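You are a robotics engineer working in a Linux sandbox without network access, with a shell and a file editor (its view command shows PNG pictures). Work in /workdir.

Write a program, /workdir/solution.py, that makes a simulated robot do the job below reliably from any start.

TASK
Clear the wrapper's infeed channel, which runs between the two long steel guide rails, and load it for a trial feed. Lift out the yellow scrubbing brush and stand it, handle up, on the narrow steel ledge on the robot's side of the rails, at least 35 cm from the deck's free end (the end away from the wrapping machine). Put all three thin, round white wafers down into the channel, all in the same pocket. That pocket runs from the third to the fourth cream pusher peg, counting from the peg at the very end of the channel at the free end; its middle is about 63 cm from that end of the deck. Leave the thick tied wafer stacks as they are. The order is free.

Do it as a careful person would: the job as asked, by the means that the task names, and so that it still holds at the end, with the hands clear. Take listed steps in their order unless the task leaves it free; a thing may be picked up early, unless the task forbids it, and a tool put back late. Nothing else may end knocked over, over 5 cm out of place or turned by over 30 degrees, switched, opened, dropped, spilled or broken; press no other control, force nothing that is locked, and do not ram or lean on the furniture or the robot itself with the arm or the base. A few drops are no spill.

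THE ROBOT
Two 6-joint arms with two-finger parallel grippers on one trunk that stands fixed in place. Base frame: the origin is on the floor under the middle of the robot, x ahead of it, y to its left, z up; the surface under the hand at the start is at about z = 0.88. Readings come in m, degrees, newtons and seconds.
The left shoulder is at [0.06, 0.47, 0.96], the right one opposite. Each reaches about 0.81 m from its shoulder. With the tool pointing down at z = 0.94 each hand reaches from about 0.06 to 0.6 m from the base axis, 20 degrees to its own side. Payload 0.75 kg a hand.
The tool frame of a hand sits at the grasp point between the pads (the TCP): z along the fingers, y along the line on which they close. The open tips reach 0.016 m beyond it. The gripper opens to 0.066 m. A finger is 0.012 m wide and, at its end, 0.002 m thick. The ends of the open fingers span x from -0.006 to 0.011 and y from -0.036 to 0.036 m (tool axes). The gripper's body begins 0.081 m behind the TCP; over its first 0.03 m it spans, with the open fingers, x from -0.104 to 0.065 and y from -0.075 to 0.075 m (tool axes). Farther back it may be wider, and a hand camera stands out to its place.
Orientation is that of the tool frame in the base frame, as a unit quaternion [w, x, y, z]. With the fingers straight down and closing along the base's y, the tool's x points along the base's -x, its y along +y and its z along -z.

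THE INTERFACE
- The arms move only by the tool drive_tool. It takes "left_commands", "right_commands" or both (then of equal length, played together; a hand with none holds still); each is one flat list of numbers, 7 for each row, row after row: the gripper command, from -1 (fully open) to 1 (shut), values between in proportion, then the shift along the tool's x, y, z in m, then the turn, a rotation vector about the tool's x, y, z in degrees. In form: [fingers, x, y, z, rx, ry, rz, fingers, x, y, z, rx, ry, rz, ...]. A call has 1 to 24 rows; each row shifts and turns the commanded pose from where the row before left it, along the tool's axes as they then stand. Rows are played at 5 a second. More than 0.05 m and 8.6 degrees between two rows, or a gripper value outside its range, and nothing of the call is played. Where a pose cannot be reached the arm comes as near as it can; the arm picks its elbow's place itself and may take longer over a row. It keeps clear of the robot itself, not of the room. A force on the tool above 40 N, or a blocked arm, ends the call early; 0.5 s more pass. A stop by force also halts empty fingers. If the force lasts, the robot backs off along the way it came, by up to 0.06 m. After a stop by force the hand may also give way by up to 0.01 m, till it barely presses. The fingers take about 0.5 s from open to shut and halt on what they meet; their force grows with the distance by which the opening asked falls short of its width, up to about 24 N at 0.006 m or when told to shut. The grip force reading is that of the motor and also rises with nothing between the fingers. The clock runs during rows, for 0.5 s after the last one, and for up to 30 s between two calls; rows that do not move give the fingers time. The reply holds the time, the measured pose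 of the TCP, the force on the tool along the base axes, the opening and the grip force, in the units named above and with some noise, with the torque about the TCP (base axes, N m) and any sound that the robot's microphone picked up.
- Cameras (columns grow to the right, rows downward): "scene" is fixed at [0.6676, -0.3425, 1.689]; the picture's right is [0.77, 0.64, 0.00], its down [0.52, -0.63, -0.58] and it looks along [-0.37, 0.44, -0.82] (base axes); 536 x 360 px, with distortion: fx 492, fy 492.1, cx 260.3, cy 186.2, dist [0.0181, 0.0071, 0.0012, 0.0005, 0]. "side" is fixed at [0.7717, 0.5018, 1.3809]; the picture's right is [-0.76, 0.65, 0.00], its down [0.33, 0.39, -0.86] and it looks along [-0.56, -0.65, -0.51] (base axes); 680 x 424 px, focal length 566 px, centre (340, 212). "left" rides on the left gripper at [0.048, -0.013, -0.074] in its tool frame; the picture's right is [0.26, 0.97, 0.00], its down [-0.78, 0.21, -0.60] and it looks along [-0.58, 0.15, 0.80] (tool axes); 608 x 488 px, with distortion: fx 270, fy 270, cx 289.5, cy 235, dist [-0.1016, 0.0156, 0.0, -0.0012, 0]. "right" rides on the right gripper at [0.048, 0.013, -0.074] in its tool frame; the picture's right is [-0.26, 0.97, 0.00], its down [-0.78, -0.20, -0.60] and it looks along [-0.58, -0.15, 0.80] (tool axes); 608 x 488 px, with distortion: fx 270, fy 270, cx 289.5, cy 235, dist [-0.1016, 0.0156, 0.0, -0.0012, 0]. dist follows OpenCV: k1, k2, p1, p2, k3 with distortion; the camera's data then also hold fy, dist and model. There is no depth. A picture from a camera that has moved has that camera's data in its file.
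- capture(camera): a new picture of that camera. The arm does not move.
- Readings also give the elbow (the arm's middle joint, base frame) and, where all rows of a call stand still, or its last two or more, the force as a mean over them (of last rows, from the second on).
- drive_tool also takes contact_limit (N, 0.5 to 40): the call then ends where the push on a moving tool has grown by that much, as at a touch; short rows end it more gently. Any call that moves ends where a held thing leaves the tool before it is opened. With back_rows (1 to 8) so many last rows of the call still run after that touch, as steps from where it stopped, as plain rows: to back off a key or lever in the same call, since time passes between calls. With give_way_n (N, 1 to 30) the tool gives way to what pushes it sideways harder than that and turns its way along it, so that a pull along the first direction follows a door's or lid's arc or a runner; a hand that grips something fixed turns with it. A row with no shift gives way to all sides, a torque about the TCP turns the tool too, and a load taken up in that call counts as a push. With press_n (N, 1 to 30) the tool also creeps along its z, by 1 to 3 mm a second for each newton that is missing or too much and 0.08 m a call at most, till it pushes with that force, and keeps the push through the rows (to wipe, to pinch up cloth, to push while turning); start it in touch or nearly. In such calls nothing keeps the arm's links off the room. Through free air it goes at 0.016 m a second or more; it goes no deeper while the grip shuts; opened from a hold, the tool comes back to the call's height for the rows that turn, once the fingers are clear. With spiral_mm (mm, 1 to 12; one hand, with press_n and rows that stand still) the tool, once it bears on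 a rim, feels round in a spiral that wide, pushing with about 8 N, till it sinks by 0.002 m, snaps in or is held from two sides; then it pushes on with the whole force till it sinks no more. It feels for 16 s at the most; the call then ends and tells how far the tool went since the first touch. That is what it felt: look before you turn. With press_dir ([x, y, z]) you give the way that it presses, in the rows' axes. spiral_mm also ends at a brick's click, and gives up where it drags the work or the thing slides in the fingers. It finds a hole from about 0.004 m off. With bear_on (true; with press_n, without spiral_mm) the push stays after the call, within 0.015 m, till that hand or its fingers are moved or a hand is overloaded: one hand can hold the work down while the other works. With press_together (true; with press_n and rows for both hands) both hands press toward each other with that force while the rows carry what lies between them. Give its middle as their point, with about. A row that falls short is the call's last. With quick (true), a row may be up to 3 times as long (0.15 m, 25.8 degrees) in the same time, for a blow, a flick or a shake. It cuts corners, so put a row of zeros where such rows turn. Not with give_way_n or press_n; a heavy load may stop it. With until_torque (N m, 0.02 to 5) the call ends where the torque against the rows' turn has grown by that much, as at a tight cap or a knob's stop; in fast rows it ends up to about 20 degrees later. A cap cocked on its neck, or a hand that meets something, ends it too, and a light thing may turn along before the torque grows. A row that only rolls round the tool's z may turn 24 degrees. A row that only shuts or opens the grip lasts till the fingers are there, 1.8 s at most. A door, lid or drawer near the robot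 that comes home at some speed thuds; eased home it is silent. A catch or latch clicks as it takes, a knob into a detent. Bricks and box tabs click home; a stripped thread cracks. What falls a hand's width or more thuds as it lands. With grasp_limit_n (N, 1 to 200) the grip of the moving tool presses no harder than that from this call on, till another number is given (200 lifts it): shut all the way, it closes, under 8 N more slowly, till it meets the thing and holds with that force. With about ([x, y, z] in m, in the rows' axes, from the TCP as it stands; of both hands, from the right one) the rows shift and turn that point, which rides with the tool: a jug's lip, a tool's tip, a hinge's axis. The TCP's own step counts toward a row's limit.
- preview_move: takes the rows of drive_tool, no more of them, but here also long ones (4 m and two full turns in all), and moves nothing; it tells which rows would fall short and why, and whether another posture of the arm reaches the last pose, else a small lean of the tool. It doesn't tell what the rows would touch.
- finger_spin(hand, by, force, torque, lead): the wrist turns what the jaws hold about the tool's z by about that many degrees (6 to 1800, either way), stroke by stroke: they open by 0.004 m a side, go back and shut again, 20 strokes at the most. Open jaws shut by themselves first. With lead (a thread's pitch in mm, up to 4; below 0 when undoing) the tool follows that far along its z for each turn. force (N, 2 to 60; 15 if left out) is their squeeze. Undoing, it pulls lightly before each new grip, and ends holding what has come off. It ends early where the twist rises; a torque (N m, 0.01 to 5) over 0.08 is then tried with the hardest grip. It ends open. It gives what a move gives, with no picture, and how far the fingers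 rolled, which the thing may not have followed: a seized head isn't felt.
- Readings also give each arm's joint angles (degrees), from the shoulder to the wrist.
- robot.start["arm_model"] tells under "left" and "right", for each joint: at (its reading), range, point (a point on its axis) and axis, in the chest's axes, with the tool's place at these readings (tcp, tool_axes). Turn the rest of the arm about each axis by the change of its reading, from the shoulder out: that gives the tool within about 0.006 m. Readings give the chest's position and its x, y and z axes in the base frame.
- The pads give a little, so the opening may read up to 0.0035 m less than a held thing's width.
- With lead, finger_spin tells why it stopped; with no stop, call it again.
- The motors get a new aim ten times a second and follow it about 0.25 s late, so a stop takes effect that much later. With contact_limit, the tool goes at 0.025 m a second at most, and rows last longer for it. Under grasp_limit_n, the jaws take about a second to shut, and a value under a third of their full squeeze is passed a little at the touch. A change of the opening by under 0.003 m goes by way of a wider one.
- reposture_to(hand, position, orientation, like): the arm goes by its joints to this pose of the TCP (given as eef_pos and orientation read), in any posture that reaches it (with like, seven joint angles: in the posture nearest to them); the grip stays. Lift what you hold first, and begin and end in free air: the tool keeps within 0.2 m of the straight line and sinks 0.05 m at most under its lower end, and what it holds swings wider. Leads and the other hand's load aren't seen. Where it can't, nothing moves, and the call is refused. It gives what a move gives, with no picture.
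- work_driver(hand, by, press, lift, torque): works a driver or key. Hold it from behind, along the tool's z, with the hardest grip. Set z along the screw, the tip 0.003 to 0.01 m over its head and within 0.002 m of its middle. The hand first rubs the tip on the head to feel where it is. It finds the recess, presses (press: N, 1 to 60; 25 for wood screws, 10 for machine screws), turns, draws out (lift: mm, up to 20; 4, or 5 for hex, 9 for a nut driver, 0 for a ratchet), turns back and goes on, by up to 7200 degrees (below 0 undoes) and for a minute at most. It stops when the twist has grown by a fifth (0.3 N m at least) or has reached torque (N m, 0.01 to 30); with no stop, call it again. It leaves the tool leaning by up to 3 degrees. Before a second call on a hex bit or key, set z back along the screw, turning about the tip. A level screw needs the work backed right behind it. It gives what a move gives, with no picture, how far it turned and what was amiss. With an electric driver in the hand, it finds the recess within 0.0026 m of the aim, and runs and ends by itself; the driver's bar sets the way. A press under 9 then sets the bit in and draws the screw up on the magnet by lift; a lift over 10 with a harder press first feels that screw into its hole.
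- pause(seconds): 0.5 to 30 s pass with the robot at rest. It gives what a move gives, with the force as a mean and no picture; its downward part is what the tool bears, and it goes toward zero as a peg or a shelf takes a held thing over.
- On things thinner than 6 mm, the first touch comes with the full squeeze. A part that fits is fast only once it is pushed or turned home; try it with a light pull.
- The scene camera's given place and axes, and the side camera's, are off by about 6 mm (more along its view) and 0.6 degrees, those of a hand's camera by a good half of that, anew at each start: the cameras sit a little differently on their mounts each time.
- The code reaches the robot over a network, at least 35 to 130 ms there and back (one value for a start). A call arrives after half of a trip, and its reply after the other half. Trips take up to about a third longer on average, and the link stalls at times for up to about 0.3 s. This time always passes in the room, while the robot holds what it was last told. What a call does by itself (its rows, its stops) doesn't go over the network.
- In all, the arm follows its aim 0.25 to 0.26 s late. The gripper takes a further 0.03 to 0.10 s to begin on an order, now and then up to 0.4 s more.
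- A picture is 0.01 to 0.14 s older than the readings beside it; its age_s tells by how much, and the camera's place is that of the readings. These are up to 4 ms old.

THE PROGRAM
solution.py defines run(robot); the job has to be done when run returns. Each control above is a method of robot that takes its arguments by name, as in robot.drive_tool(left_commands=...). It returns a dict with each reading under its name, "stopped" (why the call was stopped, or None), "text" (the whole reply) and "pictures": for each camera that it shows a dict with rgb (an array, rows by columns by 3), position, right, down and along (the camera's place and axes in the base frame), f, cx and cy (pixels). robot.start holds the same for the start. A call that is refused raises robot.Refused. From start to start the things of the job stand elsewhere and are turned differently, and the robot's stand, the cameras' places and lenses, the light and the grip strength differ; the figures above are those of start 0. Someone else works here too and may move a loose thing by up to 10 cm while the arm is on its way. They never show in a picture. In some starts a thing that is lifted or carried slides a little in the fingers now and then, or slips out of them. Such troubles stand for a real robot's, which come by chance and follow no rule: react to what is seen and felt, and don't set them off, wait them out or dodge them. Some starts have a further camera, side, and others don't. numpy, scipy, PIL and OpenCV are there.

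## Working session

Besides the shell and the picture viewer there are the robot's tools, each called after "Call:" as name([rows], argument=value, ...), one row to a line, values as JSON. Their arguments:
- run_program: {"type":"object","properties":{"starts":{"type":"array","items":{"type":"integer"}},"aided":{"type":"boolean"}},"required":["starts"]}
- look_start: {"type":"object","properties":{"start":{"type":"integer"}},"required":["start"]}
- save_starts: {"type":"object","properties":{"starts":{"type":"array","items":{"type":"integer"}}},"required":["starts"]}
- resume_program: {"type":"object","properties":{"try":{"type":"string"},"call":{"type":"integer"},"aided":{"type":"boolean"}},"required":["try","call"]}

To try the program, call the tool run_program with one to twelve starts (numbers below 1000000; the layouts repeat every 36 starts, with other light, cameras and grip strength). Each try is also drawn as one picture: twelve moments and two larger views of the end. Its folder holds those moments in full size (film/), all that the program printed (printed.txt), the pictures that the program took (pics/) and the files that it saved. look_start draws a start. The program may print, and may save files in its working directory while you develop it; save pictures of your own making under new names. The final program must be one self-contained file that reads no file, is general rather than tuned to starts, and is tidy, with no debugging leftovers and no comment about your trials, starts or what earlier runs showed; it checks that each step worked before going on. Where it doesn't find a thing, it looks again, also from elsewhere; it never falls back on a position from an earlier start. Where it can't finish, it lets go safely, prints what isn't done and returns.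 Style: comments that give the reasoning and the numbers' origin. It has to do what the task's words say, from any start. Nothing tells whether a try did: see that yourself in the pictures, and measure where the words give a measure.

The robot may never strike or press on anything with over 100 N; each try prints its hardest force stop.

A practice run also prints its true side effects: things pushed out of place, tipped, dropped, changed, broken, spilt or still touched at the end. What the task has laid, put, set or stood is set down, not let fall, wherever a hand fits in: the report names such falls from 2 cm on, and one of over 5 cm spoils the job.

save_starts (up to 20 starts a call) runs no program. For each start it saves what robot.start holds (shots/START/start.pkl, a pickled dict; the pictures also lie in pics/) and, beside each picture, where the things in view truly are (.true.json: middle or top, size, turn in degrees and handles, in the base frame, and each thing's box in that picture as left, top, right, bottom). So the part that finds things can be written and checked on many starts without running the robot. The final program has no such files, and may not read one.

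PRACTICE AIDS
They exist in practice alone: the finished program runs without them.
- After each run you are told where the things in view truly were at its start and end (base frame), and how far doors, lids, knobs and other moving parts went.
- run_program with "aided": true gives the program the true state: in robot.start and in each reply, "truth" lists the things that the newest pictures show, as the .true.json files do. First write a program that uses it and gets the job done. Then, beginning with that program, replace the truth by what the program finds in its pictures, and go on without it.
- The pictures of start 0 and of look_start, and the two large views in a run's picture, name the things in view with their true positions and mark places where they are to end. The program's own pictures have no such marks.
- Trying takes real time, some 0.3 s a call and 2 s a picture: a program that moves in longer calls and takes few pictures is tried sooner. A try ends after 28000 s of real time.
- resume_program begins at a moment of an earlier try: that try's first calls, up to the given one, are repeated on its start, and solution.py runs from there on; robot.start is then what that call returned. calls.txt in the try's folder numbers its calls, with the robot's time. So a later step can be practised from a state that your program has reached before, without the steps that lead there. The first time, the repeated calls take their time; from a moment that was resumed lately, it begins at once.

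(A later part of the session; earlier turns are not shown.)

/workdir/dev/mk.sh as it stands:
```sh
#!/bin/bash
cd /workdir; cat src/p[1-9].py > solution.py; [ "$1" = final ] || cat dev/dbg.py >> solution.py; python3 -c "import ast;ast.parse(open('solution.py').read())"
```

Call:
run_program(starts=[776342])

```text
start 776342: the program ran to its end; ended at 435 s after 258 calls; force stops 0; side effects: none; picture: runs/037_start776342/film.png
truly, at the start (base frame, m): scrubbing brush middle [0.55, -0.028, 0.922], turned 90.0 degrees; rear ledge top [0.355, 0.27, 0.88], turned 90.0 degrees; single sago wafer middle [0.392, -0.125, 0.882], turned 101.0 degrees; tail feed pocket top [0.55, -0.023, 0.88], turned 90.0 degrees; single sago wafer middle [0.31, -0.243, 0.882], turned -175.0 degrees; single sago wafer middle [0.381, -0.362, 0.882], turned -136.0 degrees; medium tied wafer stack middle [0.35, 0.65, 0.917], turned 90.0 degrees; long tied wafer stack middle [0.55, 0.567, 0.916], turned 90.0 degrees; long tied wafer stack middle [0.35, 0.8, 0.917], turned 90.0 degrees; chain pusher middle [0.55, 0.73, 0.882], slid to -0.0 (shut -0.104, open 0.004); short tied wafer stack middle [0.55, 0.83, 0.916], turned 90.0 degrees; chain pusher middle [0.55, -0.345, 0.882], slid to -0.0 (shut -0.104, open 0.004); chain pusher middle [0.55, -0.13, 0.882], slid to -0.0 (shut -0.104, open 0.004); fanned tied wafer stack middle [0.55, 0.354, 0.916], turned 90.0 degrees; long tied wafer stack middle [0.74, 0.57, 0.917], turned 98.0 degrees; chain carrier middle [0.546, 0.418, 0.794], slid to 0.0 (shut -1.008, open 1.104)
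truly, at the end (base frame, m): scrubbing brush middle [0.39, 0.259, 0.922], turned 91.0 degrees; rear ledge top [0.355, 0.27, 0.88], turned 90.0 degrees; single sago wafer middle [0.548, 0.014, 0.887], turned -179.0 degrees; tail feed pocket top [0.55, -0.023, 0.88], turned 90.0 degrees; single sago wafer middle [0.547, 0.013, 0.882], turned -94.0 degrees; single sago wafer middle [0.547, 0.012, 0.891], turned -54.0 degrees; medium tied wafer stack middle [0.35, 0.65, 0.917], turned 90.0 degrees; long tied wafer stack middle [0.55, 0.567, 0.916], turned 90.0 degrees; fanned tied wafer stack middle [0.55, 0.354, 0.916], turned 90.0 degrees; chain pusher middle [0.55, -0.345, 0.882], slid to -0.0 (shut -0.104, open 0.004); chain pusher middle [0.55, -0.559, 0.873], slid to -0.0 (shut -0.095, open 0.013); chain pusher middle [0.55, 0.3, 0.882], slid to -0.0 (shut -0.104, open 0.004); sliding guide rail middle [0.623, 0.337, 0.903], slid to 0.0 (shut 0.0, open 0.03)
truly, parts that move: chain pusher slides from -104 (shut) to 4 (open) mm: -0 at the start, -0 to -0 on the way, -0 at the end; chain carrier slides from -1008 (shut) to 1104 (open) mm: 0 at the start, 0 to 0 on the way, 0 at the end; chain pusher slides from -95 (shut) to 13 (open) mm: -0 at the start, -0 to -0 on the way, -0 at the end; sliding guide rail slides from 0 (shut) to 30 (open) mm: 0 at the start, 0 to 0 on the way, 0 at the end; tail clamp knob turns from 0 (shut) to 180 (open) degrees: 0 at the start, 0 to 0 on the way, 0 at the end; chain carrier slides from -460 (shut) to 1653 (open) mm: 0 at the start, 0 to 0 on the way, 0 at the end; chain carrier slides from -363 (shut) to 1749 (open) mm: 0 at the start, 0 to 0 on the way, 0 at the end; chain pusher slides from -4 (shut) to 104 (open) mm: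 -0 at the start, -0 to -0 on the way, -0 at the end
                                                                                                                                                                                                                                                                                                                                                                                                                                                                                                                                                                                                                                                                                                                                                                                                                                                                                                                                                                                                                                                                                                                                                                                                                                                                                                                                                                                                                                                                                                                                                                                                                                                                                                                                                                                                                                                                                                                                                                                                                                                                                                                                                                                                                                                                                                                                                                                                                                           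                                                                                                                                                       .
```

```bash
cd /workdir; grep -E "MOVE|HELD up|INJECT|Setback|Done" runs/037_start776342/printed.txt | cut -c1-150; echo; sed -n '/^ 124.1 #76 >load_wafer/,$p' runs/036_start304920/printed.txt | cut -c1-140 | grep -v WHELD | head -70; ls runs/036_start304920/pics | sed -n 30,50p
```

```text
   MOVE left w 0.022 op 0.048 d12 [ 0.27 -0.76 -0.59] -> [0.387 0.266 0.894] x [ 0.  1. -0.] up [-0.  0.  1.] [6, 10, 17, 2]
   MOVE left w 0.022 op 0.048 d12 [ 0.27 -0.76 -0.59] -> [0.387 0.266 0.894] x [ 0.  1. -0.] up [-0.  0.  1.] [6, 10, 17, 2]
   HELD up [0.01 0.12 0.99] slide [ 3.  0. -3.] w 0.0222
INJECT new hold
INJECT no plan
   HELD up [0.01 0.12 0.99] slide [0. 0. 0.] w 0.0222
INJECT no plan
   HELD up [0.01 0.09 1.  ] slide [0. 0. 0.] w 0.0222
   MOVE left w 0.022 op 0.048 d15 [ 0.26 -0.76 -0.59] -> [0.387 0.266 0.894] x [ 0.  1. -0.] up [-0.  0.  1.] [1, 2, 1, 2]
   HELD up [ 0.01 -0.02  1.  ] slide [0. 0. 0.] w 0.0222
Done.

 124.1 #76 >load_wafer
 124.1 #76  >bring_to_edge
 124.1 #76   >slide left [[0.3952 0.1198],[0.2859 0.12  ]] <(3, 3)> [45.607  24.7244 73.1311  0.0065 73.6404 21.587 ]
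 129.5 #78    <find_wafer [[0.3943 0.1197],V78]
 138.6 #86    <find_wafer [[0.3951 0.119 ],V86]
Setback: a wafer is not where it was
 156.2 #97 >recover
 158.2 #98 >load_wafer
 158.2 #98  >bring_to_edge
 158.2 #98   >slide right [[ 0.3557 -0.0883],[ 0.2859 -0.04  ]] <(3, 3)> [49.6985 22.8864 76.1975 -0.5792 73.4336 45.9258]
 170.8 #103    <find_wafer [[ 0.3554 -0.0892],V103]
 179.1 #109    <find_wafer [[ 0.3556 -0.0887],V109]
 191.6 #118    <find_wafer [[ 0.2889 -0.0372],V118]
 191.6 #118   <slide [[ 0.2889 -0.0372],V118]
 191.6 #118   >find_brush
   brush X -0.163 [0.387 0.295 0.922] [0. 1. 0.] [0. 0. 1.]
 201.9 #123   <find_wafer [[ 0.289  -0.0361],V123]
 201.9 #123   <inset 0.0144
 201.9 #123   >slide left [[ 0.289  -0.0361],[ 0.2816 -0.0361]] <(3, 3)> [67.0115 29.9274 65.7471 -4.8657 64.7348 22.4612]
 209.1 #127    <find_wafer [[ 0.2894 -0.0358],V127]
 230.5 #143    <find_wafer [[ 0.2837 -0.0377],V143]
 230.5 #143   <slide [[ 0.2837 -0.0377],V143]
 230.5 #143   <inset 0.0085
 230.5 #143  <bring_to_edge [[ 0.2837 -0.0377],0.0085]
 230.5 #143  >pinch [ 0.2837 -0.0377] 0.0085
 246.2 #151  <pinch [0.0315,[36]]
 256.1 #154  >lay 0.0315
 267.5 #159  >account_for [ 0.5512 -0.0096  0.9081]
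 269.3 #161   <lies_in_pocket True
 269.3 #161 >load_wafer
 269.3 #161  >bring_to_edge
 269.3 #161   >slide left [[0.367  0.1614],[0.2859 0.16  ]] <(3, 3)> [  49.7742   15.6461   87.8983   -2.3637   81.2244 -143.8588]
 272.9 #163    <find_wafer [[0.3661 0.1605],V163]
 285.4 #173    <find_wafer [[0.288  0.1585],V173]
 285.4 #173   <slide [[0.288  0.1585],V173]
 285.4 #173   >find_brush
   brush X -0.163 [0.387 0.295 0.922] [0. 1. 0.] [0. 0. 1.]
 295.3 #178   <find_wafer [[0.2881 0.159 ],V178]
 295.3 #178   <inset 0.0139
 295.3 #178   >slide left [[0.2881 0.159 ],[0.2813 0.159 ]] <(3, 3)> [56.4779 12.8399 92.0053 -4.9479 75.4991 19.8093]
 297.4 #180    <find_wafer [[0.2885 0.159 ],V180]
 309.8 #192    <find_wafer [[0.2821 0.1572],V192]
 309.8 #192   <slide [[0.2821 0.1572],V192]
 309.8 #192   <inset 0.0077
 309.8 #192  <bring_to_edge [[0.2821 0.1572],0.0077]
 309.8 #192  >pinch [0.2821 0.1572] 0.0077
 321.1 #197  <pinch [0.0307,[38]]
 331.0 #200  >lay 0.0307
 342.2 #205  >account_for [ 0.5533 -0.0096  0.9133]
 344.0 #207   <lies_in_pocket True
 344.0 #207 >load_wafer
 344.0 #207  >bring_to_edge
 344.0 #207   >slide right [[ 0.3032 -0.2028],[ 0.2859 -0.04  ]] <(3, 3)> [ 44.1849   0.5467 107.5982   0.1963  64.2327  40.2956]
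 354.5 #211    <find_wafer [[ 0.3028 -0.2057],V211]
 369.5 #222    <find_wafer [[ 0.2906 -0.0388],V222]
 369.5 #222   <slide [[ 0.2906 -0.0388],V222]
 369.5 #222   >find_brush
   brush X -0.163 [0.387 0.295 0.922] [0. 1. 0.] [0. 0. 1.]
 379.9 #227   <find_wafer [[ 0.2902 -0.0378],V227]
 379.9 #227   <inset 0.0158
 379.9 #227   >slide left [[ 0.2902 -0.0378],[ 0.2814 -0.0378]] <(3, 3)> [66.9542 30.3886 64.9685 -4.8264 65.0401 22.351 ]
 386.2 #231    <find_wafer [[ 0.2902 -0.0378],V231]
 405.6 #246    <find_wafer [[ 0.284  -0.0403],V246]
 405.6 #246   <slide [[ 0.284  -0.0403],V246]
 405.6 #246   <inset 0.0089
 405.6 #246  <bring_to_edge [[ 0.284  -0.0403],0.0089]
 405.6 #246  >pinch [ 0.284  -0.0403] 0.0089
 420.2 #253  <pinch [0.0319,[36]]
 429.9 #256  >lay 0.0319
 441.3 #261  >account_for [ 0.5515 -0.0112  0.9182]
031_right.png
033_right.json
033_right.png
035_right.json
035_right.png
038_right.json
038_right.png
040_right.json
040_right.png
043_right.json
043_right.png
045_right.json
045_right.png
049_right.json
049_right.png
052_right.json
052_right.png
054_right.json
054_right.png
056_right.json
056_right.png
```

```bash
cd /workdir; dev/mk.sh final; cp solution.py solution_v5.py; rm -rf src_v5; cp -r src src_v5; wc -l solution.py; awk 'length>120' solution.py | wc -l; grep -nE "dev only|pickle|open\(|truth|INJECT|_trace|print\(" solution.py; sed -n 1,60p solution.py; ls runs | sed 's/.*start//' | sort -un | tr '\n' ' '
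```

```text
1942 solution.py
0
287:            print(f"The aim of the {self.name} arm could not be set:", refusal)
1844:            print("Setback:", setback)
1883:                print("Setback:", setback)
1900:                print("Setback:", setback)
1942:    print("Not done: " + "; ".join(left) + "." if left else "Done.")
"""Clear the wrapper's infeed channel and load one pocket with three wafers.

The wafers (74 mm) are wider than the jaws open (66 mm), so each is slid to
the deck's edge with a fingertip, pinched by the part that overhangs and laid
into the channel at a slant. The joint readings are some degrees off, so the
hand cameras first calibrate both arms against the wafers and the deck's lines.

Units are metres and degrees. Lower-case x, y, z are base axes. X is x less the
channel's centre line, Y is y less the middle of the pocket that is to be loaded.
"""
import collections
import functools
import itertools

import cv2
import numpy as np
from scipy.ndimage import gaussian_filter1d, map_coordinates, maximum_filter1d
from scipy.optimize import least_squares
from scipy.spatial.transform import Rotation

# The machine's build. The robot stands square to it, so only the centre line
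# and the place of the pocket along it have to be found.
DECK = 0.88             # top of the deck, which is also the channel's floor
RAIL_TOP = 0.925        # top of the rails and of the pegs
EDGE = -0.275           # X of the deck's edge on the robot's side
RAIL_FOOT = -0.11       # X where the ledge meets the near rail
WALL = 0.04             # half the channel's width
FREE_END = -0.628       # Y of the deck's free end (the task's "about 63 cm")
PEG_PITCH = 0.215
PEGS = (np.arange(5) - 2.5) * PEG_PITCH   # Y of the first five; Y = 0 is between 3rd and 4th

# The loose things.
WAFER_R = 0.037
WAFER_T = 0.004
BRUSH_MIDDLE = 0.042    # heights above the bristle tips: its middle,
BRUSH_HANDLE = 0.075    # the axis of its handle
BRUSH_TOP = 0.087       # and its top

# The arms, from robot.start["arm_model"]; its third joint is a dummy and is left out.
SHOULDER = np.array([0.06, 0.47, 0.96])
UPPER_ARM = np.array([0.06, 0.0, 0.30])
FOREARM = 0.30
HAND = 0.1997           # wrist centre to TCP
TIP = 0.016             # TCP to fingertips
OPENING = 0.066
# Inside the joints' ranges, and clear of the straight elbow and the straight
# wrist, where a small step of the tool needs a large one of the joints.
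Q_LOW = np.array([-120.0, -95.0, 27.0, -165.0, 15.0, -168.0])
Q_HIGH = np.array([120.0, 66.0, 152.0, 165.0, 120.0, 168.0])
PARK = np.array([0.0, -20.0, 80.0, 0.0, 100.0, 0.0])    # hand high, before its own shoulder

UP = np.array([0.0, 0.0, 1.0])


class Setback(Exception):
    """A step did not go as meant; the job is to be looked over and taken up again."""


# --------------------------------------------------------------------------
# Geometry
0 1 2 3 5 6 8 12 13 14 15 17 20 23 24 25 29 32 33 34 41 44 65 68 70 101 363 364 367 370 371 374 378 379 380 381 384 386 387 388 391 393 395 509 536 574 617 730 851 968 1001 2002 3003 4004 5005 6006 7007 8008 9009 10010 26247 45025 71969 131105 144335 195812 266445 301664 304595 304920 312121 433735 449366 459959 560080 564137 636070 652238 687848 745630 776342 779959 825277 873330 883600 885820 926167 948826 
```

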